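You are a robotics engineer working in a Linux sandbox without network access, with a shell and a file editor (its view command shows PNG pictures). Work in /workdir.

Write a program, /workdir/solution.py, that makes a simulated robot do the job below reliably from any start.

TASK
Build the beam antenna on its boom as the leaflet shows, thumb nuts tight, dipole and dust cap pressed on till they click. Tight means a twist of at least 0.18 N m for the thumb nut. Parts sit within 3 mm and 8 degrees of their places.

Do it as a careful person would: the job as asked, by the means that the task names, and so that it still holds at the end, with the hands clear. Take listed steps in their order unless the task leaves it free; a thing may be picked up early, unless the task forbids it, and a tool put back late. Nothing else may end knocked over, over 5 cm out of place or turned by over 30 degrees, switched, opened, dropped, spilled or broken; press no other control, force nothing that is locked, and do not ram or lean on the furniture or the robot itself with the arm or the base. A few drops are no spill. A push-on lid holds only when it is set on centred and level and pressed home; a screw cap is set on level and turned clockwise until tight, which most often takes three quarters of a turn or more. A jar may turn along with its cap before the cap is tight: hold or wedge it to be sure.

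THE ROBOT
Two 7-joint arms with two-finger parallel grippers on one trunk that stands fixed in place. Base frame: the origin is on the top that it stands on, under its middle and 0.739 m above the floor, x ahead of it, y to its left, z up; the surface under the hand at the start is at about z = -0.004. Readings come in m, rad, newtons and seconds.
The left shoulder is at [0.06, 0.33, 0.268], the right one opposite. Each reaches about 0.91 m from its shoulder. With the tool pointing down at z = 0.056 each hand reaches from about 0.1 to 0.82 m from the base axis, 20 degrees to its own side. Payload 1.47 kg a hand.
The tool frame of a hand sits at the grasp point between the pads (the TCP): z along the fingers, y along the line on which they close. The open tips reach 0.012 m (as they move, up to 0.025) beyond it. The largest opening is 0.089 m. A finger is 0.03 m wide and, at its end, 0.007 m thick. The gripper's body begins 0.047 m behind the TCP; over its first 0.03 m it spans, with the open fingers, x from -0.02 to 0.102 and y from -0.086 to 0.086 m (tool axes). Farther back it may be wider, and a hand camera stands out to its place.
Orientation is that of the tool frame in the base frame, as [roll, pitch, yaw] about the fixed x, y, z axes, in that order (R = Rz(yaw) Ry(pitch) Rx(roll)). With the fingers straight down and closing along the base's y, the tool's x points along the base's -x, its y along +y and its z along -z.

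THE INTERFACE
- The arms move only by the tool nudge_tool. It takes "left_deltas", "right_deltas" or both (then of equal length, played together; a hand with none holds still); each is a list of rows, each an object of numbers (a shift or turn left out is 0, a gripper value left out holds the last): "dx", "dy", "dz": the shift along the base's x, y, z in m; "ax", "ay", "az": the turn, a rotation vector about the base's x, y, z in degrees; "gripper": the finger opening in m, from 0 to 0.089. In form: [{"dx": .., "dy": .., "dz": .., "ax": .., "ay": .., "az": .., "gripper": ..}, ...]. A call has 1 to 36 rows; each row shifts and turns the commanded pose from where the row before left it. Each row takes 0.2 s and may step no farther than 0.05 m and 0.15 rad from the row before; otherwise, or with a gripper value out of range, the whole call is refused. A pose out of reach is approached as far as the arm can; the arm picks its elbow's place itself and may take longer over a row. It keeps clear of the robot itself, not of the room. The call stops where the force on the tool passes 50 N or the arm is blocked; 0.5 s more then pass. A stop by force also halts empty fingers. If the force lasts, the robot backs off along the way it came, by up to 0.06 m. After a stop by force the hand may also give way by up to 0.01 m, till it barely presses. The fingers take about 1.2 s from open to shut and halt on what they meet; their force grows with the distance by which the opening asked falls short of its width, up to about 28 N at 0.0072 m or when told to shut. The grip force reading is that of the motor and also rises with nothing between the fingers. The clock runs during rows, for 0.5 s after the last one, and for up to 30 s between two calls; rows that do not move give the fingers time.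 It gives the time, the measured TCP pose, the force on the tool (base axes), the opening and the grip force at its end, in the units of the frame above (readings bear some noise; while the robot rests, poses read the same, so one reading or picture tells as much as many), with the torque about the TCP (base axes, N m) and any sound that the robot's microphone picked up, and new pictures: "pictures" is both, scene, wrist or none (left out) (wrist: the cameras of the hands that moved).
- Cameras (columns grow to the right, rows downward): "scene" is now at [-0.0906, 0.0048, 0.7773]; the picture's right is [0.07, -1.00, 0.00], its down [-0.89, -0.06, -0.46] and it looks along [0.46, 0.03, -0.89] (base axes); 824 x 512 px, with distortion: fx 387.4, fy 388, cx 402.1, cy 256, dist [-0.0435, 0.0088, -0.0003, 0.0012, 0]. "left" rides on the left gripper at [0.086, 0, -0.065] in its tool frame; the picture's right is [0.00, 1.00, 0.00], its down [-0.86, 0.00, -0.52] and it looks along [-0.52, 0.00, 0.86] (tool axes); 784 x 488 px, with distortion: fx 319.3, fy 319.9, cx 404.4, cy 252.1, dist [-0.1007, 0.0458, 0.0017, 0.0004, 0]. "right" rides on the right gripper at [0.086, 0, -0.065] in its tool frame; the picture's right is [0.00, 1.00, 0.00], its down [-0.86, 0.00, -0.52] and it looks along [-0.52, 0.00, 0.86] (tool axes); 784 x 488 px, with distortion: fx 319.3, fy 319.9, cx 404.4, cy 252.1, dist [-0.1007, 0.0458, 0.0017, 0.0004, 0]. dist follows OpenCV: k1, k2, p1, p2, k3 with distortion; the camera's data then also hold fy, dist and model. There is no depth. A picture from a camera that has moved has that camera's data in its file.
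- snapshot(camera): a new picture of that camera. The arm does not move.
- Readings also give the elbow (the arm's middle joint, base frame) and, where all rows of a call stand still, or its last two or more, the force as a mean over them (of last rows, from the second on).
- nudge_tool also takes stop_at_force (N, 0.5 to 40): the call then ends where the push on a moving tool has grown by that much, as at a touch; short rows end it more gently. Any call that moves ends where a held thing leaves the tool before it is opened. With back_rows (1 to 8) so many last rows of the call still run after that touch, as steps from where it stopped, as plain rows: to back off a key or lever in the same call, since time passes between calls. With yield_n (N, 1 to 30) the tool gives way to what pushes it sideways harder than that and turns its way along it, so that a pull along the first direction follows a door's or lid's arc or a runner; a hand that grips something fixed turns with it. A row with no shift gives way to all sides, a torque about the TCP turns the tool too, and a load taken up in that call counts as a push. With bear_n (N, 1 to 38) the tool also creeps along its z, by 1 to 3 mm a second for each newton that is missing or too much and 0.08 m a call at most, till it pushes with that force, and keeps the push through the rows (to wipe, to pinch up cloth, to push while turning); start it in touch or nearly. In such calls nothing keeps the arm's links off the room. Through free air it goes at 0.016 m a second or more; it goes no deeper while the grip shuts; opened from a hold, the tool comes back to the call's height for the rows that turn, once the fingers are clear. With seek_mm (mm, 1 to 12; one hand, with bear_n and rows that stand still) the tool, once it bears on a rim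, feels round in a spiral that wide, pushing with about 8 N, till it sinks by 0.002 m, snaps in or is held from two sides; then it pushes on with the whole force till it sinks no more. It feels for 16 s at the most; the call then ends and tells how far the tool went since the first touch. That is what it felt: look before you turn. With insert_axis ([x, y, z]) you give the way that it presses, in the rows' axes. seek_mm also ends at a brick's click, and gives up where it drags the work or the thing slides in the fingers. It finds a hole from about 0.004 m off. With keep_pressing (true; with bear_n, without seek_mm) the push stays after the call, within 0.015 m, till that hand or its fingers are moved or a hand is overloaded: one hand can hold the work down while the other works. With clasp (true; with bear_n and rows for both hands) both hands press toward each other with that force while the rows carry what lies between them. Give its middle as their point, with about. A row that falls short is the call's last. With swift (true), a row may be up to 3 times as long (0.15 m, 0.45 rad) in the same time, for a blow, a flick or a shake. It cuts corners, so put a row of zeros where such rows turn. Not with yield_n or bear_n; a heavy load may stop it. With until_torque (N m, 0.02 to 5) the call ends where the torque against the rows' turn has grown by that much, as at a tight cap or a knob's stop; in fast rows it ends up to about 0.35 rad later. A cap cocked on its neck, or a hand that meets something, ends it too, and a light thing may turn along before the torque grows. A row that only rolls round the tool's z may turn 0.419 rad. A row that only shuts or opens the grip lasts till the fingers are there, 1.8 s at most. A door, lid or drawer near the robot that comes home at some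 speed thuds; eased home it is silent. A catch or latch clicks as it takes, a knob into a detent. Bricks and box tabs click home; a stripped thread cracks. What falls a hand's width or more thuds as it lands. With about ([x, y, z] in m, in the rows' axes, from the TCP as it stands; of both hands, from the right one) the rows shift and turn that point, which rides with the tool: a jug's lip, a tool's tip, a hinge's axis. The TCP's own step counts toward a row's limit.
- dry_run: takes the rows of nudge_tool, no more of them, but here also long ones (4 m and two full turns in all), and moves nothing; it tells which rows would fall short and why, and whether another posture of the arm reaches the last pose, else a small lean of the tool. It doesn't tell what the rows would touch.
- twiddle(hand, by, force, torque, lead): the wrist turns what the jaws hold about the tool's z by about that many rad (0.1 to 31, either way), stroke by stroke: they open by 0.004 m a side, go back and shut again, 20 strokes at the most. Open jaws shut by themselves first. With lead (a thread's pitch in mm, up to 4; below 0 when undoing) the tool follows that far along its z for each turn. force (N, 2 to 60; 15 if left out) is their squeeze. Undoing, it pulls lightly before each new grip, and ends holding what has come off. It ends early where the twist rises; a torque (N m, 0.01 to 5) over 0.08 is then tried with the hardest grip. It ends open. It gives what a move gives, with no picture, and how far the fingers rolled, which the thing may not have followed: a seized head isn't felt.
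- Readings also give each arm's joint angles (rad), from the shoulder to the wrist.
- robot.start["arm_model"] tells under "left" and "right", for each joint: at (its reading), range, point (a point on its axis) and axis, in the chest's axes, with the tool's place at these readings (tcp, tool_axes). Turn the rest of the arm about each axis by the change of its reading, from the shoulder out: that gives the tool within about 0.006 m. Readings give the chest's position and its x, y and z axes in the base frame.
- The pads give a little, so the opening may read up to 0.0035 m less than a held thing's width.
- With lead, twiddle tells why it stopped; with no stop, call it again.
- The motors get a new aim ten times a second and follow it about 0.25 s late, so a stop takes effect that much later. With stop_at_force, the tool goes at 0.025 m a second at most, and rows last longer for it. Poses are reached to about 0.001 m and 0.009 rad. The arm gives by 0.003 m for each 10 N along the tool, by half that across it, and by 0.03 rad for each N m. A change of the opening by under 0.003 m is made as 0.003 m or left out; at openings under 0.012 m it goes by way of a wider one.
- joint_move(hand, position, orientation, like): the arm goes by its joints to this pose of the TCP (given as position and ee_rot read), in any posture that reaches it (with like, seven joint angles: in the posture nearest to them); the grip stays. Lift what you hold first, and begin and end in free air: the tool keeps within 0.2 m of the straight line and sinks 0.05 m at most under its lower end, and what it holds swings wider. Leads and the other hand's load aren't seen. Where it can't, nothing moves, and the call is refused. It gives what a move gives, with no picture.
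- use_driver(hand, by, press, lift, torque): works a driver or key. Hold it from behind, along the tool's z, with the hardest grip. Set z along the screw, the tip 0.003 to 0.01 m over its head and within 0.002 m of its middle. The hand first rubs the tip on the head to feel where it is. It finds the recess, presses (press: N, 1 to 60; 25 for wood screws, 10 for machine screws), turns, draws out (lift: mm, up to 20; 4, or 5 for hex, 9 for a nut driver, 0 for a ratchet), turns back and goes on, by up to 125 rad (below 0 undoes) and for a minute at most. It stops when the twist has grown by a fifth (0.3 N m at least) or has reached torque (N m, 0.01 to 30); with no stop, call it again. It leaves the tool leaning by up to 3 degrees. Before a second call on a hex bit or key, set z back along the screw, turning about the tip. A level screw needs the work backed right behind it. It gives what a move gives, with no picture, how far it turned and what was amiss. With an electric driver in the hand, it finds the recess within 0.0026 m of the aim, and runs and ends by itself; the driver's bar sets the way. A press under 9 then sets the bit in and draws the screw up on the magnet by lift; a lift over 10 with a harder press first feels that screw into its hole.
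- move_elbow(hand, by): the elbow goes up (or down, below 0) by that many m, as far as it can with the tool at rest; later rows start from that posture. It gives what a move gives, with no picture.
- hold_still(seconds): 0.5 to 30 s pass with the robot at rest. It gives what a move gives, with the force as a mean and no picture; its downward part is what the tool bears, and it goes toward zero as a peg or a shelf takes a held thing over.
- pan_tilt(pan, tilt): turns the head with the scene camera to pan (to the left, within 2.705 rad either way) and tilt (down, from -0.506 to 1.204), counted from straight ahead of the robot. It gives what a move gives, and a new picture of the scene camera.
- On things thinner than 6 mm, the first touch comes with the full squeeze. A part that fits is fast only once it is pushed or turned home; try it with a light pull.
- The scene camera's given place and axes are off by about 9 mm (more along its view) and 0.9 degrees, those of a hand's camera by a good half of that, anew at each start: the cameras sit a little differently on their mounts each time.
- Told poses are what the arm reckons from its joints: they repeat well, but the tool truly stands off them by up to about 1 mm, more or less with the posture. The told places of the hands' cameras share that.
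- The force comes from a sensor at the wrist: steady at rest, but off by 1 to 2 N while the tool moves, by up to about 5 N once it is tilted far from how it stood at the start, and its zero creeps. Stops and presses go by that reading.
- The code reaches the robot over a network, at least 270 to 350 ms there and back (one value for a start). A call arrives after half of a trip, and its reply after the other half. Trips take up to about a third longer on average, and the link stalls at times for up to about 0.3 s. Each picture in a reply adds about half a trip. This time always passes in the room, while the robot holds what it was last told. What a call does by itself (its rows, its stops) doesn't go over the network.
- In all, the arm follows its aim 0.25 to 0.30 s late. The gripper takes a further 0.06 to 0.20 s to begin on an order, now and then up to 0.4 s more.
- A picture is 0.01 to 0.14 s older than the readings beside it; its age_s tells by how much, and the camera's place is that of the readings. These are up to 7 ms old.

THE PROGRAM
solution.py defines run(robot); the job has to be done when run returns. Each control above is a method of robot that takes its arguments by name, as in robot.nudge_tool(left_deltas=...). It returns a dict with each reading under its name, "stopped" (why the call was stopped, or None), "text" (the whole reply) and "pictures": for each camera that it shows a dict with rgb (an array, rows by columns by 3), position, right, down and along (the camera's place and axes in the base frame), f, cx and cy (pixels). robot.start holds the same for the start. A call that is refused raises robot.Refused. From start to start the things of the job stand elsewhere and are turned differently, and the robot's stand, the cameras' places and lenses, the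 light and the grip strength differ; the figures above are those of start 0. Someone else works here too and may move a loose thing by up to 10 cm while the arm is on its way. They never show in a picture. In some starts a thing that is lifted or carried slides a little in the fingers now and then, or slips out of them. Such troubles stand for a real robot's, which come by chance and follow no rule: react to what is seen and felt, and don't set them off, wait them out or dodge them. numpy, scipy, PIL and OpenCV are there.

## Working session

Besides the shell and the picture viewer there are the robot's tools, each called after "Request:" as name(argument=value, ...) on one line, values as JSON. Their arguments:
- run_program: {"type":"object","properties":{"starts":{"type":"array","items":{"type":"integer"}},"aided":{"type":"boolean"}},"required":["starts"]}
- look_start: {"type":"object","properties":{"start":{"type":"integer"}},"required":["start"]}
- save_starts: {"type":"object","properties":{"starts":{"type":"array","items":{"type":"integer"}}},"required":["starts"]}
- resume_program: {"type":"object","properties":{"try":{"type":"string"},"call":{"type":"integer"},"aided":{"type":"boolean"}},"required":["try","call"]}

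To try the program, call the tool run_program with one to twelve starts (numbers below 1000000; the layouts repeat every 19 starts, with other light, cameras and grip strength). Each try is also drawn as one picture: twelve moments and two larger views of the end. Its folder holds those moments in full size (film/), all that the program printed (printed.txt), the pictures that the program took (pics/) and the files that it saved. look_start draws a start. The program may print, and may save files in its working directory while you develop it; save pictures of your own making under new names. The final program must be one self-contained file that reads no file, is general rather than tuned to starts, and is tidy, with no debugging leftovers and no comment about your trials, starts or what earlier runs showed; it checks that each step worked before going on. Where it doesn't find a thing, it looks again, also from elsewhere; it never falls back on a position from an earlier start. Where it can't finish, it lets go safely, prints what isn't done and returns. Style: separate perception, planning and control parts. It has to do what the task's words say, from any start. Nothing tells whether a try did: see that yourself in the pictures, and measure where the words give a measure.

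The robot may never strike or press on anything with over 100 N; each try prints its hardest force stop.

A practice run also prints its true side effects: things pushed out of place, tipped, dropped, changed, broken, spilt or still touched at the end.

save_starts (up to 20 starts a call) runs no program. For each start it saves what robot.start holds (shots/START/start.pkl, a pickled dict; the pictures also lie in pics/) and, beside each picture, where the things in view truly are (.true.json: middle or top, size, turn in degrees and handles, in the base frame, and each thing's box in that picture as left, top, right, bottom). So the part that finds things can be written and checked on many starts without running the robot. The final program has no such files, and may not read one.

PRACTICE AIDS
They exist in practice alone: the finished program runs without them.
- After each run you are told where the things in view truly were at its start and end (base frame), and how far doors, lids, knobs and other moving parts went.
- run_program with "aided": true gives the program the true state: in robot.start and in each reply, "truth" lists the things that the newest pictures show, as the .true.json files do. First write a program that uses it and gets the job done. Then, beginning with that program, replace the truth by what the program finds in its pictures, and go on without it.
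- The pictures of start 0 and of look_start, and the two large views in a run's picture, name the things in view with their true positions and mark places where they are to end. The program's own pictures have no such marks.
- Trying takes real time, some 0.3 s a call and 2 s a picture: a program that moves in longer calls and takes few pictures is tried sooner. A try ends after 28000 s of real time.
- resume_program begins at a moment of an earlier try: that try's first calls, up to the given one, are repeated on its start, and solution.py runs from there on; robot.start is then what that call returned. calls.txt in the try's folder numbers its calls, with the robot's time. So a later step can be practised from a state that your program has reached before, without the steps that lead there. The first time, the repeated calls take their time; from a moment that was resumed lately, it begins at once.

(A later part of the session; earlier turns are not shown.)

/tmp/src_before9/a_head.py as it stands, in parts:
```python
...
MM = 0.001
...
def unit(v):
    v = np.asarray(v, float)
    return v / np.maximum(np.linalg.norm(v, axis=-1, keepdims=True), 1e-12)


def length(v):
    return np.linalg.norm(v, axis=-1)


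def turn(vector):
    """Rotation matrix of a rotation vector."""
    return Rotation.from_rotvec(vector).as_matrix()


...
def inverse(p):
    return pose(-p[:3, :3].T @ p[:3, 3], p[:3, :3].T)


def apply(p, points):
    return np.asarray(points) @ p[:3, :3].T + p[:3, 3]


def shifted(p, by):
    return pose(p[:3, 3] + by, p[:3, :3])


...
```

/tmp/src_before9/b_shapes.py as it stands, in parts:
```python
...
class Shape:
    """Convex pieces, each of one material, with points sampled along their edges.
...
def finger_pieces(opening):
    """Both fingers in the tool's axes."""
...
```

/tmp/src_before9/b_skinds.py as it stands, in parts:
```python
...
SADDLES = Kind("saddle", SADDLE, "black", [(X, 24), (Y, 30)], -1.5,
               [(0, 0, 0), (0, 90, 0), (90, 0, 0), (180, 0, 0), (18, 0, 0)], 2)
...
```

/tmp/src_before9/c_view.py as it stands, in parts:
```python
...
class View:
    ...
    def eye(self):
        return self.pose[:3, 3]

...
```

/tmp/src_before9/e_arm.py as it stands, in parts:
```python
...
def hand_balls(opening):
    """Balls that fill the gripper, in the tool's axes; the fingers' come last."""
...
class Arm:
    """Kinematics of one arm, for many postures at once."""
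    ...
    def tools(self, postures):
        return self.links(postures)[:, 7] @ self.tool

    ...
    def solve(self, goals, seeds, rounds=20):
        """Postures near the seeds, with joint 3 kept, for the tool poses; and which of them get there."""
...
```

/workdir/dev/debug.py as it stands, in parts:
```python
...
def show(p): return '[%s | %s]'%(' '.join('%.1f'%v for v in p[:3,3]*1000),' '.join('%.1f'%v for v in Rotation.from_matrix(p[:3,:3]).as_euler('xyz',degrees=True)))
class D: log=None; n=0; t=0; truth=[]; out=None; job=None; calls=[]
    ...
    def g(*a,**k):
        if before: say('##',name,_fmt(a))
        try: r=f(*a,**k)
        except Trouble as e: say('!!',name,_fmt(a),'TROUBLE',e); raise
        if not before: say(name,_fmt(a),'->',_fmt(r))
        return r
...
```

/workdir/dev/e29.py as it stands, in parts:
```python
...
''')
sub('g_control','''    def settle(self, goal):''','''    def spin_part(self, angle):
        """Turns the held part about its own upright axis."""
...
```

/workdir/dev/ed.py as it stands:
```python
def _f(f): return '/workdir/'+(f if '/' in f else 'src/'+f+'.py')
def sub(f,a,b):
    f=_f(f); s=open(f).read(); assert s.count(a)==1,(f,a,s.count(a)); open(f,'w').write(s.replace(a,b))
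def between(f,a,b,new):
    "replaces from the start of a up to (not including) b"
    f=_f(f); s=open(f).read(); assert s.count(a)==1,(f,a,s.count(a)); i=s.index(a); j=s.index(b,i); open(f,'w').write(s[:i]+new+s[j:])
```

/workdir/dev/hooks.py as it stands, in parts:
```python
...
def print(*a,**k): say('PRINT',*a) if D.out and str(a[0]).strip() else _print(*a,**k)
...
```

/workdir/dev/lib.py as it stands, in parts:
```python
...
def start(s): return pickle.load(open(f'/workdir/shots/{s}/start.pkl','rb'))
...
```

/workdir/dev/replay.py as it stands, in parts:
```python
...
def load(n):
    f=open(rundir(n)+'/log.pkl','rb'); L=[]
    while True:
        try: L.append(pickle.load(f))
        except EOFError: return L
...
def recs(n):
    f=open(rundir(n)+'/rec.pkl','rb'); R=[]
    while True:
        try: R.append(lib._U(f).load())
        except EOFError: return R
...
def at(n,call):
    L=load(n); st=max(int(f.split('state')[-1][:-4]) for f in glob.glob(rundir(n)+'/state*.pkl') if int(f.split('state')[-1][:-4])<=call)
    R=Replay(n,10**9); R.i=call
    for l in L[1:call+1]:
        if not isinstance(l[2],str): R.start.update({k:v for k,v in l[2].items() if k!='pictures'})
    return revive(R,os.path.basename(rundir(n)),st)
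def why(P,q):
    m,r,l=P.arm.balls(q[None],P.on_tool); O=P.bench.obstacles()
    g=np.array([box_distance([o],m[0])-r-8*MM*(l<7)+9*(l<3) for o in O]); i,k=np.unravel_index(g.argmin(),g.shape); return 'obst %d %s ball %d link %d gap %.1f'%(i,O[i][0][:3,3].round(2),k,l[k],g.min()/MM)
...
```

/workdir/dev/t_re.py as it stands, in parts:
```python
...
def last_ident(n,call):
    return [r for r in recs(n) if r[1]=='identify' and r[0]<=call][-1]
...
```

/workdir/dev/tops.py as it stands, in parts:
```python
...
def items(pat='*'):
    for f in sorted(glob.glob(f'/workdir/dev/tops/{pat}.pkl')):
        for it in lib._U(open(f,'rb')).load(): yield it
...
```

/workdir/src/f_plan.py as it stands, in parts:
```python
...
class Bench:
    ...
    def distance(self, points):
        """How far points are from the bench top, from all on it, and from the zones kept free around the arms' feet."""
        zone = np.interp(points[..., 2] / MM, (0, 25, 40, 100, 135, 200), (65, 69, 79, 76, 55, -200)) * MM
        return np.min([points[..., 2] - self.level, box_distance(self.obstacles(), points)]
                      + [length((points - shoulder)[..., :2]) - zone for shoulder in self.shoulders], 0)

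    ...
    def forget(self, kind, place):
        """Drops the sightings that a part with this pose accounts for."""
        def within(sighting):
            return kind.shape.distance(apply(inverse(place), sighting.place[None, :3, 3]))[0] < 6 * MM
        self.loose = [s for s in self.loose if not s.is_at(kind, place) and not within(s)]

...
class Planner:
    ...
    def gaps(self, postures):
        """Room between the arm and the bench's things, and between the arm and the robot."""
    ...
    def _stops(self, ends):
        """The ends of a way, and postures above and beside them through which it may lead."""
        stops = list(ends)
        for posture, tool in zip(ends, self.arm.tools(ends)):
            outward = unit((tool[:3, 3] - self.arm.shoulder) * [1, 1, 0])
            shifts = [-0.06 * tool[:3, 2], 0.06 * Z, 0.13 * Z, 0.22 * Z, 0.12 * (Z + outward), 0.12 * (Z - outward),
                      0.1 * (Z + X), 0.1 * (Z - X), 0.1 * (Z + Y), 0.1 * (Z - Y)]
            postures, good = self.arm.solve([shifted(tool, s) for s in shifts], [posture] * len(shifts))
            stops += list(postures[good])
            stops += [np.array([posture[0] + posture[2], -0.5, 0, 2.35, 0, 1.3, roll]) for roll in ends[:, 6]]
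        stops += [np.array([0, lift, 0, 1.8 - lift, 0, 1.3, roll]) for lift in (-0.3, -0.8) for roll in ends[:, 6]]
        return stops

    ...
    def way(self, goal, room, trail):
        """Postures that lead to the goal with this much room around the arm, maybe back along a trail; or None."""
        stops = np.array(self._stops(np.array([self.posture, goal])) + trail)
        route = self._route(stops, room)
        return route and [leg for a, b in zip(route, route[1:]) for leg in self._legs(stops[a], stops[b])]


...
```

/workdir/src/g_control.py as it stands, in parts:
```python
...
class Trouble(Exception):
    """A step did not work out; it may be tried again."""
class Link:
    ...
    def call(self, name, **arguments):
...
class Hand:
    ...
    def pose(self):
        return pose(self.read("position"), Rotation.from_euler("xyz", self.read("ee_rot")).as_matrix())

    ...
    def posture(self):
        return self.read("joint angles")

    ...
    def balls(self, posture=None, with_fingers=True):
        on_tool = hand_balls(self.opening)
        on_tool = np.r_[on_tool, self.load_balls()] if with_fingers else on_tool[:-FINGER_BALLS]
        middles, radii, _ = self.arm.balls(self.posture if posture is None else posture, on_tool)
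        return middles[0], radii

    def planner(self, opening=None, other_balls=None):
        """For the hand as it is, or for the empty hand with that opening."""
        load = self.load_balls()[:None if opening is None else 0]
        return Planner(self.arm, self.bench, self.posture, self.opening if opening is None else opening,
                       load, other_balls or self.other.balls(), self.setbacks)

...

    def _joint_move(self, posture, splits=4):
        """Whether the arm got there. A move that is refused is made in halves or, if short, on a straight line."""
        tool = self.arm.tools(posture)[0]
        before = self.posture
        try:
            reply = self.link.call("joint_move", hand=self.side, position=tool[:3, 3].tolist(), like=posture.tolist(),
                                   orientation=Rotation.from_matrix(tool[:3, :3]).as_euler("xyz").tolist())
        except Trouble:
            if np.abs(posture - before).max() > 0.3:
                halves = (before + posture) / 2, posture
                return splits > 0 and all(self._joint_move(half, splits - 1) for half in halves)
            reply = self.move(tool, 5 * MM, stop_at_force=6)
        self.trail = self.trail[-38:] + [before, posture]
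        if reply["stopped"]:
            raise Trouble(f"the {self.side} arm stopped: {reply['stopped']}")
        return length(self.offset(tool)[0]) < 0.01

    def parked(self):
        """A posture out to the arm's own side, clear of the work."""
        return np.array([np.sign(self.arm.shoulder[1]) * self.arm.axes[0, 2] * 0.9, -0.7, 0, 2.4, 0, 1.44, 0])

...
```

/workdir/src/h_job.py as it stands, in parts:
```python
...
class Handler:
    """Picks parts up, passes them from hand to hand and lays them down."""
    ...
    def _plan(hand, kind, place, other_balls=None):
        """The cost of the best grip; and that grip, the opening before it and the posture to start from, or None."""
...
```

```bash
cd /workdir/dev && cat > /tmp/a.py <<'E'
import sys; sys.path.insert(0,'/workdir/dev')
from replay import *
L=load('037_start201')
for i in list(range(120,138))+list(range(164,169)):
    n,a,r=L[i]
    s=a.get('hand') or ('left' if 'left_deltas' in a else 'right')
    if n=='joint_move': print(i,n,s,np.array(a['position'])/MM,np.array(a['like']),'->',r if isinstance(r,str) else (np.array(r[s+'_position'])/MM,np.array(r[s+'_joint angles'])))
    elif n=='nudge_tool': print(i,n,s,len(a[s+'_deltas']),{k:round(v*len(a[s+'_deltas']),3) for k,v in a[s+'_deltas'][0].items()},np.array(r[s+'_position'])/MM,np.array(r[s+'_joint angles']),[l for l in r['text'].split('\n') if l and not l.startswith(('left','right','time_s','chest','head','Picture','picture'))])
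    else: print(i,n)
E
python /tmp/a.py
```

```text
120 snapshot
121 nudge_tool left 1 {'gripper': 0.046} [ 315.6 -187.8  121.5] [ 1.09  0.38  0.05  1.9  -0.18  0.73 -2.4 ] []
122 joint_move left [314.96 -87.89 221.74] [ 1.   -0.03  0.05  2.14 -0.11  0.89 -2.55] -> (array([314.8, -87.9, 222.6]), array([ 0.99, -0.03,  0.06,  2.14, -0.11,  0.89, -2.55]))
123 joint_move left [ 297.94 -116.28  149.07] [ 1.45  0.27  0.    2.19 -1.27  1.13  2.37] -> (array([ 297.8, -116.2,  149.5]), array([ 1.42,  0.27,  0.03,  2.19, -1.27,  1.14,  2.37]))
124 joint_move left [ 246.04 -218.77   79.07] [ 1.58  0.68  0.    1.76 -1.18  1.21  2.38] -> joint_move was refused: it found no way there; nothing moved
125 joint_move left [ 275.21 -172.03  118.64] [ 1.5   0.48  0.01  1.97 -1.23  1.17  2.38] -> joint_move was refused: it found no way there; nothing moved
126 nudge_tool left 14 {'dx': -0.023, 'dy': -0.056, 'dz': -0.031, 'ax': -0.149, 'ay': 0.084, 'az': -0.003} [ 276.7 -169.1  120.5] [ 2.28  0.67 -0.9   2.03 -0.79  0.81  2.16] []
127 joint_move left [ 246.04 -218.77   79.07] [ 1.58  0.68  0.    1.76 -1.18  1.21  2.38] -> joint_move was refused: it found no way there; nothing moved
128 joint_move left [ 260.78 -184.14   74.99] [ 1.93  0.67 -0.45  1.9  -0.98  1.01  2.27] -> joint_move was refused: it found no way there; nothing moved
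129 joint_move left [ 269.96 -174.3    92.51] [ 2.11  0.67 -0.67  1.96 -0.89  0.91  2.22] -> joint_move was refused: it found no way there; nothing moved
130 nudge_tool left 6 {'dx': -0.007, 'dy': -0.005, 'dz': -0.028, 'ax': 3.218, 'ay': -0.579, 'az': -0.127} [ 276.6 -169.   120.5] [ 2.29  0.67 -0.9   2.03 -0.79  0.81  2.16] []
131 joint_move left [ 297.94 -216.28   49.07] [ 1.47  0.75  0.    1.74 -1.27  1.13  2.41] -> joint_move was refused: it found no way there; nothing moved
132 joint_move left [ 286.17 -183.1    63.71] [ 1.88  0.71 -0.45  1.89 -1.03  0.97  2.29] -> joint_move was refused: it found no way there; nothing moved
133 joint_move left [ 282.2  -174.29   88.45] [ 2.08  0.69 -0.67  1.96 -0.91  0.89  2.22] -> joint_move was refused: it found no way there; nothing moved
134 nudge_tool left 7 {'dx': 0.006, 'dy': -0.005, 'dz': -0.032, 'ax': 3.466, 'ay': -1.136, 'az': -0.336} [ 276.9 -169.1  119.3] [ 2.28  0.67 -0.9   2.03 -0.79  0.81  2.16] []
135 hold_still
136 nudge_tool left 1 {'dx': 0.0, 'dy': 0.0, 'dz': 0.0, 'ax': 0.0, 'ay': 0.0, 'az': 0.0} [ 276.9 -169.1  119.4] [ 2.28  0.67 -0.9   2.03 -0.79  0.81  2.16] []
137 nudge_tool right 1 {'dx': 0.0, 'dy': 0.0, 'dz': 0.0, 'ax': 0.0, 'ay': 0.0, 'az': 0.0} [ 231.9 -546.9  311.6] [-0.85 -0.71 -0.04  2.4  -0.02  1.44 -1.47] []
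164 snapshot
165 nudge_tool right 1 {'gripper': 0.04} [ 339.5 -213.   120. ] [ 0.41 -0.34 -0.03  2.71  0.03  0.86 -2.78] []
166 hold_still
167 nudge_tool left 1 {'dx': 0.0, 'dy': 0.0, 'dz': 0.0, 'ax': 0.0, 'ay': 0.0, 'az': 0.0} [232.9 547.8 312.2] [-0.89 -0.7  -0.    2.4  -0.    1.44  1.5 ] []
168 nudge_tool right 10 {'dx': 0.0, 'dy': 0.0, 'dz': 0.04, 'ax': 0.0, 'ay': 0.0, 'az': 0.0} [ 338.8 -212.9  160.2] [ 0.41 -0.43 -0.03  2.65  0.02  1.   -2.77] []
```

```bash
cd /workdir/dev && cat t_re.py | head -20; cat > /tmp/a.py <<'E'
import sys; sys.path.insert(0,'/workdir/dev')
from t_re import *
import replay
replay.withrgb=lambda n,L,i: dict(pickle.load(open('/workdir/shots/201/start.pkl','rb')))
n='037_start201'
j=at(n,165); r=last_ident(n,165); B=j.scout.bench; place=r[5]; B.forget(SADDLES,place)
h=j.hands[1]; h.setbacks=2
c,(g,o,st)=Handler._plan(h,SADDLES,place); print(c,st,show(h.arm.tools(st)[0]),h.arm.tools(st)[0][:3,2])
P=h.planner(); print([x/MM for x in P.gaps(np.array([h.posture,st]))], why(P,h.posture), why(P,st))
for room in (0.025,0.014,0.006,0.07,0.004): print(room,P.way(st,room,[]))
S=np.array(P._stops(np.array([h.posture,st])))
for k,s in enumerate(S):
    q=np.linspace(st,s,12); a,b=P.gaps(q); print(k,s,(a/MM).round().astype(int),(b/MM).round().astype(int))
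E
python /tmp/a.py
```

```text
from replay import *
from t_cap import explain
def last_ident(n,call):
    return [r for r in recs(n) if r[1]=='identify' and r[0]<=call][-1]
def plans(j,kind,place):
    j.scout.bench.failed_grips=[]
    j.scout.bench.forget(kind,place)
    for h in j.hands:
        h.setbacks=0
        c,p=Handler._plan(h,kind,place,h.other.balls(h.other.parked()))
        print('  ',h.side,'%.1f'%c,p and (lib._fmt(p[0]),'slant %.0f'%(angle_between((place@p[0].tool)[:3,2],-Z)/DEG),'x',(place@p[0].tool)[:3,0].round(2),p[1],p[2].round(1)))
if __name__=='__main__':
  for n,c in (('022_start42',778),('022_start45',961),('022_start50',729)):
    j=at(n,c); r=last_ident(n,c); print(n,r[0],r[2].name,show(r[5])); plans(j,r[2],r[5])
5.909608175621001 [ 0.62 -0.49 -0.5   3.09 -1.78  0.23 -1.42] [316.5 -220.7 69.9 | 180.0 30.0 -173.4] [ 0.5   0.06 -0.87]
[array([9.7 , 9.45]), array([118.16,  13.35])] obst 16 [ 0.36 -0.24  0.08] ball 103 link 7 gap 9.7 obst 10 [ 0.36 -0.07  0.05] ball 104 link 7 gap 9.5
0.025 None
0.014 None
0.006 None
0.07 None
0.004 None
0 [ 0.41 -0.34 -0.03  2.71  0.03  0.86 -2.78] [ 9 -3 -4 -4  1  5  9  8  0 -3 15 10] [ 13  22  33  45  60  75  91  98 103 108 113 118]
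1 [ 0.62 -0.49 -0.5   3.09 -1.78  0.23 -1.42] [9 9 9 9 9 9 9 9 9 9 9 9] [13 13 13 13 13 13 13 13 13 13 13 13]
2 [ 0.4  -0.44 -0.03  2.59  0.02  1.07 -2.77] [ 9 -3 -2 11 29 39 44 41 37 41 54 65] [ 13  25  39  54  72  90 102 108 115 121 128 134]
3 [ 0.41 -0.46 -0.03  2.61  0.02  1.07 -2.77] [ 9 -3 -3 10 28 38 42 40 36 41 54 66] [ 13  25  38  53  70  88 101 107 114 120 126 132]
4 [ 0.41 -0.52 -0.03  2.45  0.02  1.3  -2.76] [  9  -4   8  40  65  80  88  90  90  97 116 135] [ 13  29  47  66  87 105 113 122 130 138 146 154]
5 [ 0.41 -0.53 -0.03  2.19  0.02  1.55 -2.75] [  9   3  37  76  98 126 151 157 162 173 194 186] [ 13  36  60  86 110 122 133 144 155 166 176 186]
6 [ 0.41 -0.1  -0.03  2.1   0.03  1.22 -2.77] [  9  -4  23  59  68  85 100  99  90  84  91 104] [ 13  38  65  94 115 128 140 152 164 175 186 196]
7 [ 0.4  -1.03 -0.03  2.74  0.01  1.5  -2.75] [  9   0   4  35  60  78  91 100 110 118 138 164] [13 21 31 42 56 70 85 94 98 78 60 48]
8 [ 0.32 -0.17 -0.03  2.23  0.02  1.16 -2.86] [  9  -6  14  50  70  84 100 113 110 107 103 111] [ 13  35  58  83 108 119 130 141 152 162 172 181]
9 [ 0.57 -0.89 -0.03  2.74  0.02  1.36 -2.59] [  9   2  -1  13  29  41  50  59  72  87 116 151] [ 13  21  31  42  56  70  85  94  99 104  88  77]
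10 [ 0.66 -0.33 -0.03  2.38  0.04  1.16 -2.52] [  9  -2  10  29  48  60  66  70  74  75  91 106] [ 13  31  50  71  94 109 119 128 137 145 154 162]
11 [ 0.38 -0.5   0.    2.35  0.    1.3  -2.78] [  9  -2  18  54  83 102 113 118 121 129 146 169] [ 13  32  52  74  97 111 121 131 140 149 158 166]
12 [ 0.38 -0.5   0.    2.35  0.    1.3  -1.42] [  9   0  23  61  67  86 110 127 127 132 146 169] [ 13  32  52  74  97 111 121 131 140 149 158 166]
13 [ 1.03 -1.29 -0.5   3.05 -0.94  1.06 -2.12] [ 9  1  2  9 25 39 52 62 70 77 84 92] [13 13 14 15 16 18 21 24 27 30 34 38]
14 [ 1.64 -1.49 -0.5   2.75 -1.03  1.68 -1.9 ] [  9  -3  22  60  93 120 142 157 167 144 124 110] [ 13  21  30  39  48  58  67  77  88  98 107 107]
15 [ 0.9  -0.51 -0.5   2.74 -0.89  0.48 -2.14] [ 9  1 -3 -4  7 21 36 49 61 72 83 93] [ 13  21  30  39  49  59  69  80  91 102 108 112]
16 [ 0.71 -0.57 -0.5   2.86 -0.92  0.39 -2.25] [ 9  0  0  2  4  9 19 30 42 53 63 73] [13 18 24 30 36 43 50 58 66 74 82 91]
17 [ 1.32 -0.75 -0.5   2.89 -1.05  0.81 -1.67] [ 9  3  2  7  6  8 16 27 37 44 53 64] [13 18 22 27 33 38 44 51 57 64 71 78]
18 [ 0.12 -0.5   0.    2.35  0.    1.3  -2.78] [  9  -2  26  64  93 115 138 150 154 154 157 171] [ 13  32  52  74  97 111 121 131 140 149 158 166]
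19 [ 0.12 -0.5   0.    2.35  0.    1.3  -1.42] [  9   0  30  58  67  87 111 136 162 162 163 173] [ 13  32  52  74  97 111 121 131 140 149 158 166]
20 [ 0.   -0.3   0.    2.1   0.    1.3  -2.78] [  9  -2  45  76 102 132 160 171 177 179 180 182] [ 13  38  65  93 115 128 140 152 164 175 186 196]
21 [ 0.   -0.3   0.    2.1   0.    1.3  -1.42] [  9  -1  50  55  79 111 143 173 173 173 175 182] [ 13  38  65  93 115 128 140 152 164 175 186 196]
22 [ 0.   -0.8   0.    2.6   0.    1.3  -2.78] [  9  -2  21  53  87 113 133 146 155 157 159 157] [ 13  25  38  54  70  88 101 108 114 121 124 117]
23 [ 0.   -0.8   0.    2.6   0.    1.3  -1.42] [  9   0  23  62  74  90 111 132 155 171 168 157] [ 13  25  38  54  70  88 101 108 114 121 127 133]
```

```bash
cd /workdir && cat src/b_shapes.py src/b_skinds.py
```

```text
# ======================================================================
# Shapes: what the things look like (measures in mm)
# ======================================================================

# Weights of red, green and blue that are higher on a material than around it.
TINTS = {
    "black": (-0.33, -0.34, -0.33),
    "white": (0.33, 0.34, 0.33),
    "brass": (0.6, 0.5, -0.95),
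    "wood": (1.2, -0.2, -1.0),
    "orange": (0.9, -0.5, -0.4),
    "red": (0.8, -1.1, 0.3),
    "gold": (0.3, 0.7, -1.0),
    "green": (-1.0, 1.1, -0.1),
    "blue": (-0.9, -0.1, 1.0),
}


def block(x, y, z, rounding=0.0):
    """Corners of a block with the given ranges, its edges rounded."""
    corners = np.array(list(itertools.product(x, y, z)), float)
    if not rounding:
        return corners
    out = np.sign(corners - corners.mean(0))
    cuts = 0.586 * rounding * (1 - np.eye(3))
    return (corners[:, None] - out[:, None] * cuts).reshape(-1, 3)


def rod(a, b, radius, sides=24):
    """Corners of a round bar from a to b."""
    angles = np.arange(sides) * 2 * np.pi / sides
    ring = np.c_[np.cos(angles), np.sin(angles), 0 * angles] @ align(Z, np.subtract(b, a)).T
    return np.r_[a + radius * ring, b + radius * ring]


class Shape:
    """Convex pieces, each of one material, with points sampled along their edges.

    A piece without a material hides others but gives no edges. A disc is
    (middle, outward axis, radius, material): a round patch of that material,
    or, with a negative radius, a hole in it.
    With top_only, just the face that is turned up to the light gives edges.
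    """

    def __init__(self, pieces, discs=(), spacing=1.5, top_only=False):
        self.top_only = top_only
        self.pieces = [np.asarray(corners, float) * MM for corners, _ in pieces]
        self.materials = [material for _, material in pieces]
        self.corners = np.concatenate(self.pieces)
        self.radius = length(self.corners).max()
        hulls = [ConvexHull(p) for p in self.pieces]
        planes = [np.unique(h.equations.round(7), axis=0) for h in hulls]
        self.planes = np.concatenate(planes)
        self.first_plane = np.cumsum([0] + [len(p) for p in planes[:-1]])
        rows = []
        for hull, material in zip(hulls, self.materials):
            if material:
                rows += self._edge_rows(hull, TINTS[material], spacing * MM)
        rows = np.array(rows)
        outside = rows[:, :3] + 0.2 * MM * unit(rows[:, 6:9] + rows[:, 9:12])
        rows = list(rows[self.distance(outside) > 0])
        for middle, axis, radius, material in discs:
            count = round(2 * np.pi * abs(radius) / 1.2)
            for spoke in rod(np.zeros(3), axis, 1.0, count)[:count]:
                rows.append(np.r_[(middle + radius * spoke) * MM, np.cross(axis, spoke),
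                                  axis, spoke, TINTS[material], 1])
        rows = np.array(rows)
        self.points, self.along, self.face_a, self.face_b, self.tint = np.split(rows[:, :15], 5, 1)
        self.on_disc = rows[:, 15] > 0
        self.samples = self.points[::max(1, len(rows) // 40)]
        tints = np.array([TINTS.get(m, (0, 0, 0)) for m in self.materials])
        self.alike = (self.tint[:, None] == tints).all(2)

    @staticmethod
    def _edge_rows(hull, tint, spacing):
        rows = []
        for i, neighbours in enumerate(hull.neighbors):
            for k, j in enumerate(neighbours):
                face_a, face_b = hull.equations[[i, j], :3]
                if j > i and face_a @ face_b < 0.9999:
                    a, b = hull.points[np.delete(hull.simplices[i], k)]
                    count = round(length(b - a) / spacing)
                    rows += [np.r_[a + (b - a) * (n + 0.5) / count, unit(b - a), face_a, face_b, tint, 0]
                             for n in range(count)]
        return rows

    def distance(self, points):
        """About how far points lie outside the shape."""
        heights = points @ self.planes[:, :3].T + self.planes[:, 3]
        return np.maximum.reduceat(heights, self.first_plane, 1).min(1)

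    def crossings(self, eye, points):
        """Where the lines from eye (0) through points (1) enter each piece; inf for a miss."""
        height = self.planes[:, :3] @ eye + self.planes[:, 3]
        slope = (points - eye) @ self.planes[:, :3].T
        at = -height / np.where(np.abs(slope) < 1e-12, 1e-12, slope)
        enter = np.maximum.reduceat(np.where(slope < 0, at, 0), self.first_plane, 1)
        leave = np.minimum.reduceat(np.where(slope < 0, np.inf, at), self.first_plane, 1)
        return np.where(enter < leave, enter, np.inf)

    def outline(self, place, eye):
        """Numbers of the edge points on the outline seen from eye, and their outward directions."""
        if self.top_only:
            up_a, up_b = self.face_a @ place[2, :3] > 0.707, self.face_b @ place[2, :3] > 0.707
            index = np.flatnonzero(up_a | (up_b & ~self.on_disc))
            return index, np.where(up_a[:, None], self.face_b, self.face_a)[index]
        eye = apply(inverse(place), eye)
        sight = unit(eye - self.points)
        facing_a, facing_b = (self.face_a * sight).sum(1), (self.face_b * sight).sum(1)
        index = np.flatnonzero(np.where(self.on_disc, facing_a > 0.3, facing_a * facing_b < 0))
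        out = unit(np.cross(self.along[index], sight[index]))
        disc = self.on_disc[index]
        away = self.face_b[index] + ~disc[:, None] * self.face_a[index]
        out *= np.sign((out * away).sum(1))[:, None]
        beside = self.points[index] + 0.5 * MM * np.where(disc[:, None], self.face_a[index], out)
        at = self.crossings(eye, beside)
        hidden = (at < 1).any(1)
        blends = (np.isfinite(at) & self.alike[index]).any(1) & ~disc
        return index[~hidden & ~blends], out[~hidden & ~blends]


def tip_reach(opening):
    """How far the finger tips stand beyond the TCP; they swing out on their links as they shut."""
    return np.sqrt(0.055 ** 2 - (opening / 2 - 0.009) ** 2) - 0.0297


def prism(profile, axis, ends):
    """Corners of a flat profile drawn out along an axis."""
    return np.array([np.insert(p, axis, end) for p in np.array(profile, float) for end in ends])


def finger_plate(half_width, faces, root, tip, rounding):
    arc = np.linspace(0, np.pi / 2, 4)
    profile = [(side * (half_width - rounding + rounding * np.cos(a)), tip - rounding + rounding * np.sin(a))
               for side in (1, -1) for a in arc]
    return prism(profile + [(half_width, root), (-half_width, root)], 1, faces)


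def finger_pieces(opening):
    """Both fingers in the tool's axes."""
    half, tip = opening / MM / 2, tip_reach(opening) / MM
    pieces = []
    for side in (1, -1):
        def faces(a, b):
            return side * (half + a), side * (half + b)
        pieces += [(finger_plate(14.8, faces(0, 3), tip - 42, tip - 1.6, 3.2), "black"),
                   (finger_plate(15.1, faces(2.2, 7.45), tip - 44, tip, 3.2), "black"),
                   (finger_plate(8, faces(6, 13.7), tip - 44, tip - 7.6, 7), "black"),
                   (block((-12, 17), faces(-1, 22), (tip - 60, tip - 38)), None),
                   (block((-12, 12), faces(-1, 42), (tip - 80, tip - 50)), None)]
    return pieces


STUD_PLACES = (-163, -8, 77, 162)
STUD_TOP = 96
BOOM_TOP = 70
SOCKET_PLACE = -88
SOCKET_TOP = 84.3
ELEMENT_LENGTHS = {"red": 186, "gold": 160, "green": 153, "blue": 146}


def boom_shape():
    """x runs from the red end to the black end; the origin is under the middle, on the bench."""
    return Shape([(block((-186.4, 186.2), (-9.85, 9.85), (BOOM_TOP - 0.3, BOOM_TOP)), "white"),
                  (block((-186.4, 186.2), (-9.3, 9.3), (50, BOOM_TOP - 0.3)), None),
                  (block((-193.7, -186.4), (-10.5, 10.5), (49.5, 70.5)), "red"),
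                  (block((186.2, 193.1), (-10.5, 10.5), (49.5, 70.5)), "black"),
                  (block((-14.6, 14.8), (-19.6, 19.6), (BOOM_TOP, SOCKET_TOP), 1) + SOCKET_PLACE * X, "black"),
                  (block((-112.5, 107), (-59.6, 59.6), (0, 14.9), 2), "black"),
                  (rod((-3, 0, 15), (-3, 0, 50), 12, 12), None)]
                 + [(rod((x, 0, BOOM_TOP), (x, 0, STUD_TOP - 0.4), 2.8, 12), "white") for x in STUD_PLACES],
                 spacing=2.5)


def saddle_shape():
    """Two legs that straddle the boom, and above them a groove along y."""
    pieces = [(block((-11.92, 11.92), (-14.9, 14.9), (-2.8, 6.5)), "black")]
    for side in (1, -1):
        leg = [(10.5, -2), (10.5, -8), (12, -9.8), (13.9, -9.8), (14.8, -8.3), (14.8, -2)]
        rib = [(6.3, 6), (6.3, 8.9), (8.2, 10.35), (10.85, 10.35), (11.87, 9), (11.87, 6)]
        pieces += [(prism(np.array(leg) * (side, 1), 0, (-11.8, 11.8)), "black"),
                   (prism(np.array(rib) * (side, 1), 1, (-14.8, 14.8)), "black")]
    return Shape(pieces, [(6.5 * Z, Z, 3.5, "black"), (-2.8 * Z, -Z, 3.5, "black")])


def dipole_shape():
    """A box with the plug below, the connector above and the loop along y."""
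    pieces = [(block((-14.85, 14.85), (-20, 20), (-10.7, 9), 2.9), "white"),
              (block((-5.9, 5.9), (-9.9, 9.9), (-19.3, -9), 1), "brass"),
              (rod(8.9 * Z, 19 * Z, 6.9), None)]
    for side in (1, -1):
        bend = [(10.5 * np.cos(a), side * (72.4 + 10.5 * np.sin(a)), -0.2) for a in np.linspace(0, np.pi, 5)]
        path = np.array([(10.5, side * 19, -0.2)] + bend + [(-10.5, side * 19, -0.2)])
        pieces += [(rod(a, b, 1.8, 8), "white") for a, b in zip(path, path[1:])]
    return Shape(pieces, [(19.1 * Z, Z, 6, "white")], spacing=2.5)


def element_shape(colour):
    half = ELEMENT_LENGTHS[colour] / 2 - 0.2
    return Shape([(block((-5.75, 5.75), (-half, half), (-4, 4)), colour)],
                 [(4 * side * Z, side * Z, -3.55, colour) for side in (1, -1)], spacing=2, top_only=True)


def nut_shape():
    """A wheel with a collar below."""
    return Shape([(rod(-2.5 * Z, 7.1 * Z, 12.5, 48), "brass"), (rod(-6.8 * Z, -2.5 * Z, 6.4), "brass")],
                 [(7.1 * Z, Z, 12.4, "white"), (-2.5 * Z, -Z, 12.4, "white"),
                  (7.1 * Z, Z, 3.4, "black"), (-6.8 * Z, -Z, 3.4, "black")])


BOOM = boom_shape()
SADDLE = saddle_shape()
DIPOLE = dipole_shape()
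NUT = nut_shape()
CAP = Shape([(rod(-6.8 * Z, 6.8 * Z, 10.35, 48), "orange")], [(-6.8 * Z, -Z, 7.5, "black")])
LEAFLET = Shape([(prism([(-96, 2), (-95, 1), (43, 264), (44, 263)], 0, (-210, 210)), "white")], spacing=8)
RACK_BLOCKS = [((-100, 100), (-60, 60), (0, 6)), ((57, 93), (-23, 23), (6, 20)),
               ((-100, 50), (39, 51), (6, 18)), ((-100, 50), (-51, -39), (6, 18))]
RACK = Shape([(block(*ranges), "wood") for ranges in RACK_BLOCKS], spacing=5, top_only=True)
BOARD = Shape([(block((-95, 95), (-100, 100), (7.5, 8)), "white")], spacing=6)


class Kind:
    """A sort of part.

    jaws lists the part's axes along which it can be gripped, each with its width;
    tips is the height of the finger tips over the part's origin in a grip from above;
    rests are the ways it can lie; spins is how many turns about z look the same (0: all);
    flat is the thickness of a long part's ends, and how far past their middle the tips reach from the edge;
    bounds are the ranges of boxes that hold the part between them.
    """

    def __init__(self, name, shape, colour, jaws, tips, rests, spins, flat=None, bounds=None):
        self.name, self.shape, self.colour, self.spins, self.flat = name, shape, colour, spins, flat
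        self.jaws = [(side * axis, width * MM) for axis, width in jaws for side in (1, -1)]
        self.tips = tips * MM
        self.rests = [turn(np.multiply(rest, DEG)) for rest in rests]
        self.bounds = bounds or [np.c_[shape.corners.min(0), shape.corners.max(0)] / MM]
        self.long = shape.radius > 0.05

    def alikes(self, place):
        """The poses that cannot be told from this one."""
        count = self.spins or 24
        return [place @ pose(axes=turn(2 * np.pi * i / count * Z)) for i in range(count)]


def round_jaws(width):
    return [(bearing(a * DEG), width) for a in range(0, 180, 15)]


SADDLES = Kind("saddle", SADDLE, "black", [(X, 24), (Y, 30)], -1.5,
               [(0, 0, 0), (0, 90, 0), (90, 0, 0), (180, 0, 0), (18, 0, 0)], 2)
NUTS = Kind("thumb nut", NUT, "brass", round_jaws(26), -4, [(0, 0, 0), (180, 0, 0), (35, 0, 0), (90, 0, 0)], 0)
CAPS = Kind("dust cap", CAP, "orange", round_jaws(21), -3.5, [(0, 0, 0), (180, 0, 0), (30, 0, 0), (90, 0, 0)], 0)
DIPOLES = Kind("dipole", DIPOLE, "white", [(X, 30)], -6.5,
               [(0, a, 0) for a in (0, 90, -90, 40, -40, 135, -135, 180)], 2, (4, 11),
               [((-15, 15), (-85, 85), (-11, 9.5)), ((-7, 7), (-7, 7), (-19, 19))])
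ELEMENTS = [Kind(colour + " element", element_shape(colour), colour, [(X, 12)], -2.5,
                 [(0, 0, 0), (0, 90, 0)], 2, (8, 3)) for colour in ELEMENT_LENGTHS]
PUSH_FITS = DIPOLES, CAPS
```

```bash
cd /workdir/dev && cat > pushsim.py <<'E'
from t_re import *
import replay
FS=Shape([p for p in finger_pieces(0) if p[1]],spacing=2)
def grad(S,p):
    d=np.eye(3)*0.3*MM; return unit(S.distance(p+d)-S.distance(p-d))
def shoved(kind,place,tool,shift,mu=0.5):
    place=place.copy(); c2=(0.55*kind.shape.radius)**2; PP=kind.shape.points[::3]; u=unit(shift)
    for share in np.linspace(0,1,int(length(shift)/MM)+1):
        T=shifted(tool,share*shift)
        for _ in range(4):
            fp=apply(T,FS.points); fp=fp[fp[:,2]<place[2,3]+0.02]
            a=apply(inverse(place),fp); g=kind.shape.distance(a); i=g.argmin()
            pp=apply(place,PP); b=apply(inverse(T),pp); h=FS.distance(b); k=h.argmin()
            if min(g[i],h[k])>-0.1*MM: break
            if g[i]<h[k]: P,n,d=fp[i],-place[:3,:3]@grad(kind.shape,a[i]),-g[i]
            else: P,n,d=pp[k],T[:3,:3]@grad(FS,b[k]),-h[k]
            if length(n[:2])<0.2: n=u
            n=unit(n*[1,1,0]); t=np.cross(Z,n); rp=np.cross(Z,(P-place[:3,3])*[1,1,0]); M=np.eye(3)+np.outer(rp,rp)/c2
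            f=np.linalg.solve(M,u); fn=f@n
            f=n+t*(np.clip(f@t/fn,-mu,mu) if fn>0 else mu*np.sign(f@t))
            f*=min(d,1.5*MM)/max((M@f)@n,0.3)
            place=pose(place[:3,3]+f,turn(rp@f/c2*Z)@place[:3,:3])
    return place
if __name__=='__main__':
    n='037_start201'; L=load(n)
    for i,l in enumerate(L):
        if l[0]=='nudge_tool' and l[1].get('stop_at_force')==5:
            P=lambda r: pose(r['right_position'],Rotation.from_euler('xyz',r['right_ee_rot']).as_matrix())
            a,b=P(L[i-1][2]),P(l[2]); pl=last_ident(n,i)[5]; nx=[r for r in recs(n) if r[1]=='identify' and r[0]>i]
            print(i,show(pl),'shift',((b-a)[:3,3]/MM).round(),'x',a[:3,0],'y',a[:3,1],'real',nx and show(nx[0][5]))
            for mu in (0.3,0.6,1): t=time.time(); print('    ',mu,show(shoved(SADDLES,pl,a,(b-a)[:3,3],mu)),time.time()-t)
E
python pushsim.py
```

```text
152 [357.7 -213.8 4.3 | 0.0 0.0 -177.4] shift [-16. -10.  -0.] x [-0.7  -0.64  0.3 ] y [-0.48  0.75  0.46] real [346.4 -217.2 3.6 | 0.0 -0.0 6.6]
     0.3 [348.8 -218.2 4.3 | 0.0 0.0 -163.8] 0.00920867919921875
     0.6 [348.7 -220.7 4.3 | 0.0 0.0 -168.4] 0.008554697036743164
     1 [348.8 -221.6 4.3 | 0.0 0.0 -169.0] 0.008554697036743164
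197 [346.3 -217.2 4.4 | -0.0 0.0 -173.2] shift [16. 12.  0.] x [-0.8 -0.6 -0. ] y [-0.56  0.75 -0.36] real [357.7 -210.8 4.5 | 0.0 0.0 -157.4]
     0.3 [354.7 -209.1 4.4 | -0.0 0.0 -145.2] 0.009672164916992188
     0.6 [354.4 -204.7 4.4 | -0.0 0.0 -154.3] 0.008458852767944336
     1 [354.4 -204.7 4.4 | -0.0 0.0 -154.3] 0.008439302444458008
219 [357.4 -210.5 4.5 | 0.0 0.0 -158.4] shift [ 43. -34.   0.] x [ 0.27 -0.68  0.68] y [-0.55 -0.69 -0.47] real [379.5 -210.7 5.0 | -0.0 -0.0 -155.9]
     0.3 [388.8 -225.8 4.5 | 0.0 0.0 -151.8] 0.036870718002319336
     0.6 [392.7 -228.1 4.5 | 0.0 0.0 -134.3] 0.033031463623046875
     1 [392.6 -229.2 4.5 | 0.0 0.0 -133.8] 0.030663728713989258
241 [379.2 -210.9 4.2 | 0.0 0.0 -155.7] shift [ 15. -12.  -1.] x [ 0.32 -0.67  0.67] y [-0.52 -0.71 -0.47] real [379.2 -211.3 4.5 | -0.0 0.0 24.5]
     0.3 [381.0 -210.8 4.2 | 0.0 0.0 -161.3] 0.005475282669067383
     0.6 [381.5 -211.3 4.2 | 0.0 0.0 -159.5] 0.005296945571899414
     1 [382.5 -212.2 4.2 | 0.0 0.0 -156.4] 0.005235195159912109
262 [379.2 -211.3 4.5 | -0.0 0.0 24.5] shift [ 16. -12.  -0.] x [ 0.11 -0.69  0.71] y [-0.48 -0.67 -0.57] real []
     0.3 [386.0 -215.1 4.5 | -0.0 0.0 28.2] 0.008225440979003906
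     0.6 [386.0 -215.1 4.5 | -0.0 0.0 28.2] 0.008109331130981445
     1 [386.0 -215.1 4.5 | -0.0 0.0 28.2] 0.008086919784545898
```

```bash
cd /workdir/dev && python - <<'E'
from ed import *
between('g_control','    def _joint_move(self','    def parked(self):','''    def _joint_move(self, posture, splits=2):
        """Whether the arm got there; a move that is refused is tried again in halves."""
        tool, before = self.arm.tools(posture)[0], self.posture
        try:
            reply = self.link.call("joint_move", hand=self.side, position=tool[:3, 3].tolist(), like=posture.tolist(),
                                   orientation=Rotation.from_matrix(tool[:3, :3]).as_euler("xyz").tolist())
        except Trouble:
            halves = (before + posture) / 2, posture
            return splits > 0 and all(self._joint_move(half, splits - 1) for half in halves)
        self.trail = self.trail[-38:] + [before, posture]
        if reply["stopped"]:
            raise Trouble(f"the {self.side} arm stopped: {reply['stopped']}")
        return True

''')
sub('f_plan','''            shifts = [-0.06 * tool[:3, 2], 0.06 * Z, 0.13 * Z, 0.22 * Z, 0.12 * (Z + outward), 0.12 * (Z - outward),
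                      0.1 * (Z + X), 0.1 * (Z - X), 0.1 * (Z + Y), 0.1 * (Z - Y)]
''','''            shifts = [-0.06 * tool[:3, 2]] + [rise * Z for rise in (0.015, 0.035, 0.06, 0.13, 0.22)]
            shifts += [0.11 * (Z + way) for way in (outward, -outward, X, -X, Y, -Y)]
''')
E
cat > t_ref2.py <<'E'
from t_re import *
import replay
S0=pickle.load(open('/workdir/shots/0/start.pkl','rb'))
rows=[]
for d in sorted(glob.glob('/workdir/runs/0[23]*')):
    n=os.path.basename(d)
    if not os.path.exists(d+'/log.pkl'): continue
    L=load(n); R=dict(L[0][2])
    if 'arm_model' not in R: continue
    A={s:Arm(R['arm_model'][s],np.array(R['chest position'])) for s in ('left','right')}
    for i,(name,a,r) in enumerate(L[1:],1):
        if name=='joint_move':
            s=a['hand']; o='left' if s=='right' else 'right'; q=np.array(a['like'])
            m,ra,l=A[s].balls(q,hand_balls(R[s+'_opening'])); m2,r2,l2=A[o].balls(np.array(R[o+'_joint angles']),hand_balls(R[o+'_opening']))
            G=length(m[0][:,None]-m2[0])-ra[:,None]-r2; H=length(m[0][:,None]-m[0])-ra[:,None]-ra
            rows.append((n,i,isinstance(r,str),G[l>2][:,l2<3].min()/MM,G[l>2][:,(l2>2)&(l2<7)].min()/MM,G[l>2][:,l2==7].min()/MM,H[l>4][:,l<3].min()/MM, 0 if isinstance(r,str) else np.abs(q-r[s+'_joint angles']).max()))
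        if not isinstance(r,str): R.update(r)
print(len(rows))
for k in (3,4,5,6):
    print(k)
    for r in sorted([r for r in rows if not r[2]],key=lambda r:r[k])[:5]: print('   ',r[:3],np.array(r[3:]).round(1))
print('refused')
for r in rows:
    if r[2]: print('   ',r[:3],np.array(r[3:]).round(0))
E
python t_ref2.py
```

```text
Traceback (most recent call last):
  File "/workdir/dev/t_ref2.py", line 13, in <module>
    s=a['hand']; o='left' if s=='right' else 'right'; q=np.array(a['like'])
                                                                 ~^^^^^^^^
KeyError: 'like'
```

```bash
cd /workdir/dev && sed -i "s/if name=='joint_move':/if name=='joint_move' and 'like' in a:/" t_ref2.py && python t_ref2.py | head -70
```

```text
11014
3
    ('028_start105', 282, False) [  4.5  97.8 282.5 200.6   0.1]
    ('028_start86', 257, False) [  5.2  96.  266.5 200.5   0. ]
    ('034_start201', 7, False) [  5.5 113.7 302.3 206.9   0. ]
    ('028_start102', 747, False) [ 10.  108.  298.5 193.3   0. ]
    ('027_start58', 98, False) [ 10.5 110.3 276.4 206.4   0. ]
4
    ('021_start33', 17, False) [ 42.6  71.9 280.  229.1   0.1]
    ('031_start90', 17, False) [ 44.7  81.8 275.3 225.7   0.1]
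    ('031_start79', 410, False) [ 57.   83.6 305.2 231.    0.1]
    ('030_start71', 17, False) [ 49.3  85.2 281.7 226.    0.2]
    ('027_start71', 17, False) [ 49.1  85.3 281.1 226.1   0.1]
5
    ('020_start39', 104, False) [379.9 117.1  33.8  93.9   0. ]
    ('031_start77', 644, False) [466.8 117.1  34.7 136.3   0. ]
    ('021_start26', 273, False) [333.4 131.9  38.1 156.    0. ]
    ('021_start33', 381, False) [455.9 133.   38.4 103.7   0. ]
    ('021_start33', 433, False) [454.8 134.8  39.3 141.    0. ]
6
    ('028_start87', 2035, False) [322.1 305.5 653.4  16.1   0.1]
    ('028_start87', 2034, False) [349.5 348.4 630.8  17.4   0. ]
    ('028_start88', 718, False) [317.1 298.6 646.2  17.8   0. ]
    ('028_start87', 2042, False) [350.2 347.9 631.2  17.8   0. ]
    ('028_start87', 754, False) [289.9 303.  588.2  17.8   0. ]
refused
    ('020_start23', 491, True) [264. 349. 487. 139.   0.]
    ('020_start23', 492, True) [264. 349. 487. 139.   0.]
    ('020_start23', 493, True) [264. 349. 487. 139.   0.]
    ('020_start23', 495, True) [264. 349. 487. 139.   0.]
    ('020_start23', 496, True) [264. 349. 487. 139.   0.]
    ('020_start23', 497, True) [264. 349. 487. 139.   0.]
    ('020_start25', 202, True) [431. 455. 667. 124.   0.]
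    ('020_start25', 449, True) [583. 607. 875. 263.   0.]
    ('020_start25', 450, True) [583. 607. 875. 263.   0.]
    ('020_start25', 451, True) [583. 607. 875. 263.   0.]
    ('020_start25', 453, True) [562. 579. 857. 240.   0.]
    ('020_start25', 454, True) [562. 579. 857. 240.   0.]
    ('020_start25', 455, True) [562. 579. 857. 240.   0.]
    ('020_start25', 457, True) [562. 579. 857. 240.   0.]
    ('020_start25', 458, True) [562. 579. 857. 240.   0.]
    ('020_start25', 459, True) [562. 579. 857. 240.   0.]
    ('020_start25', 461, True) [583. 607. 875. 263.   0.]
    ('020_start25', 462, True) [583. 607. 875. 263.   0.]
    ('020_start25', 463, True) [583. 607. 875. 263.   0.]
    ('020_start25', 465, True) [568. 589. 860. 253.   0.]
    ('020_start25', 466, True) [568. 589. 860. 253.   0.]
    ('020_start25', 467, True) [568. 589. 860. 253.   0.]
    ('020_start25', 469, True) [568. 589. 860. 253.   0.]
    ('020_start25', 470, True) [568. 589. 860. 253.   0.]
    ('020_start25', 471, True) [568. 589. 860. 253.   0.]
    ('020_start39', 575, True) [140. 203. 410. 150.   0.]
    ('020_start39', 576, True) [140. 203. 410. 150.   0.]
    ('020_start39', 577, True) [140. 203. 410. 150.   0.]
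    ('020_start39', 580, True) [200. 259. 480. 143.   0.]
    ('020_start39', 581, True) [200. 259. 480. 143.   0.]
    ('020_start39', 582, True) [200. 259. 480. 143.   0.]
    ('020_start39', 584, True) [200. 259. 480. 143.   0.]
    ('020_start39', 585, True) [200. 259. 480. 143.   0.]
    ('020_start39', 586, True) [200. 259. 480. 143.   0.]
    ('020_start39', 618, True) [273. 328. 550. 113.   0.]
    ('020_start39', 619, True) [273. 328. 550. 113.   0.]
    ('020_start39', 620, True) [273. 328. 550. 113.   0.]
    ('020_start39', 703, True) [185. 306. 458. 147.   0.]
    ('020_start39', 704, True) [185. 306. 458. 147.   0.]
    ('020_start39', 705, True) [185. 306. 458. 147.   0.]
    ('020_start39', 707, True) [225. 298. 482. 148.   0.]
    ('020_start39', 708, True) [225. 298. 482. 148.   0.]
    ('020_start39', 709, True) [225. 298. 482. 148.   0.]
    ('020_start39', 711, True) [256. 319. 549.  86.   0.]Exception ignored on flushing sys.stdout:
BrokenPipeError: [Errno 32] Broken pipe
```

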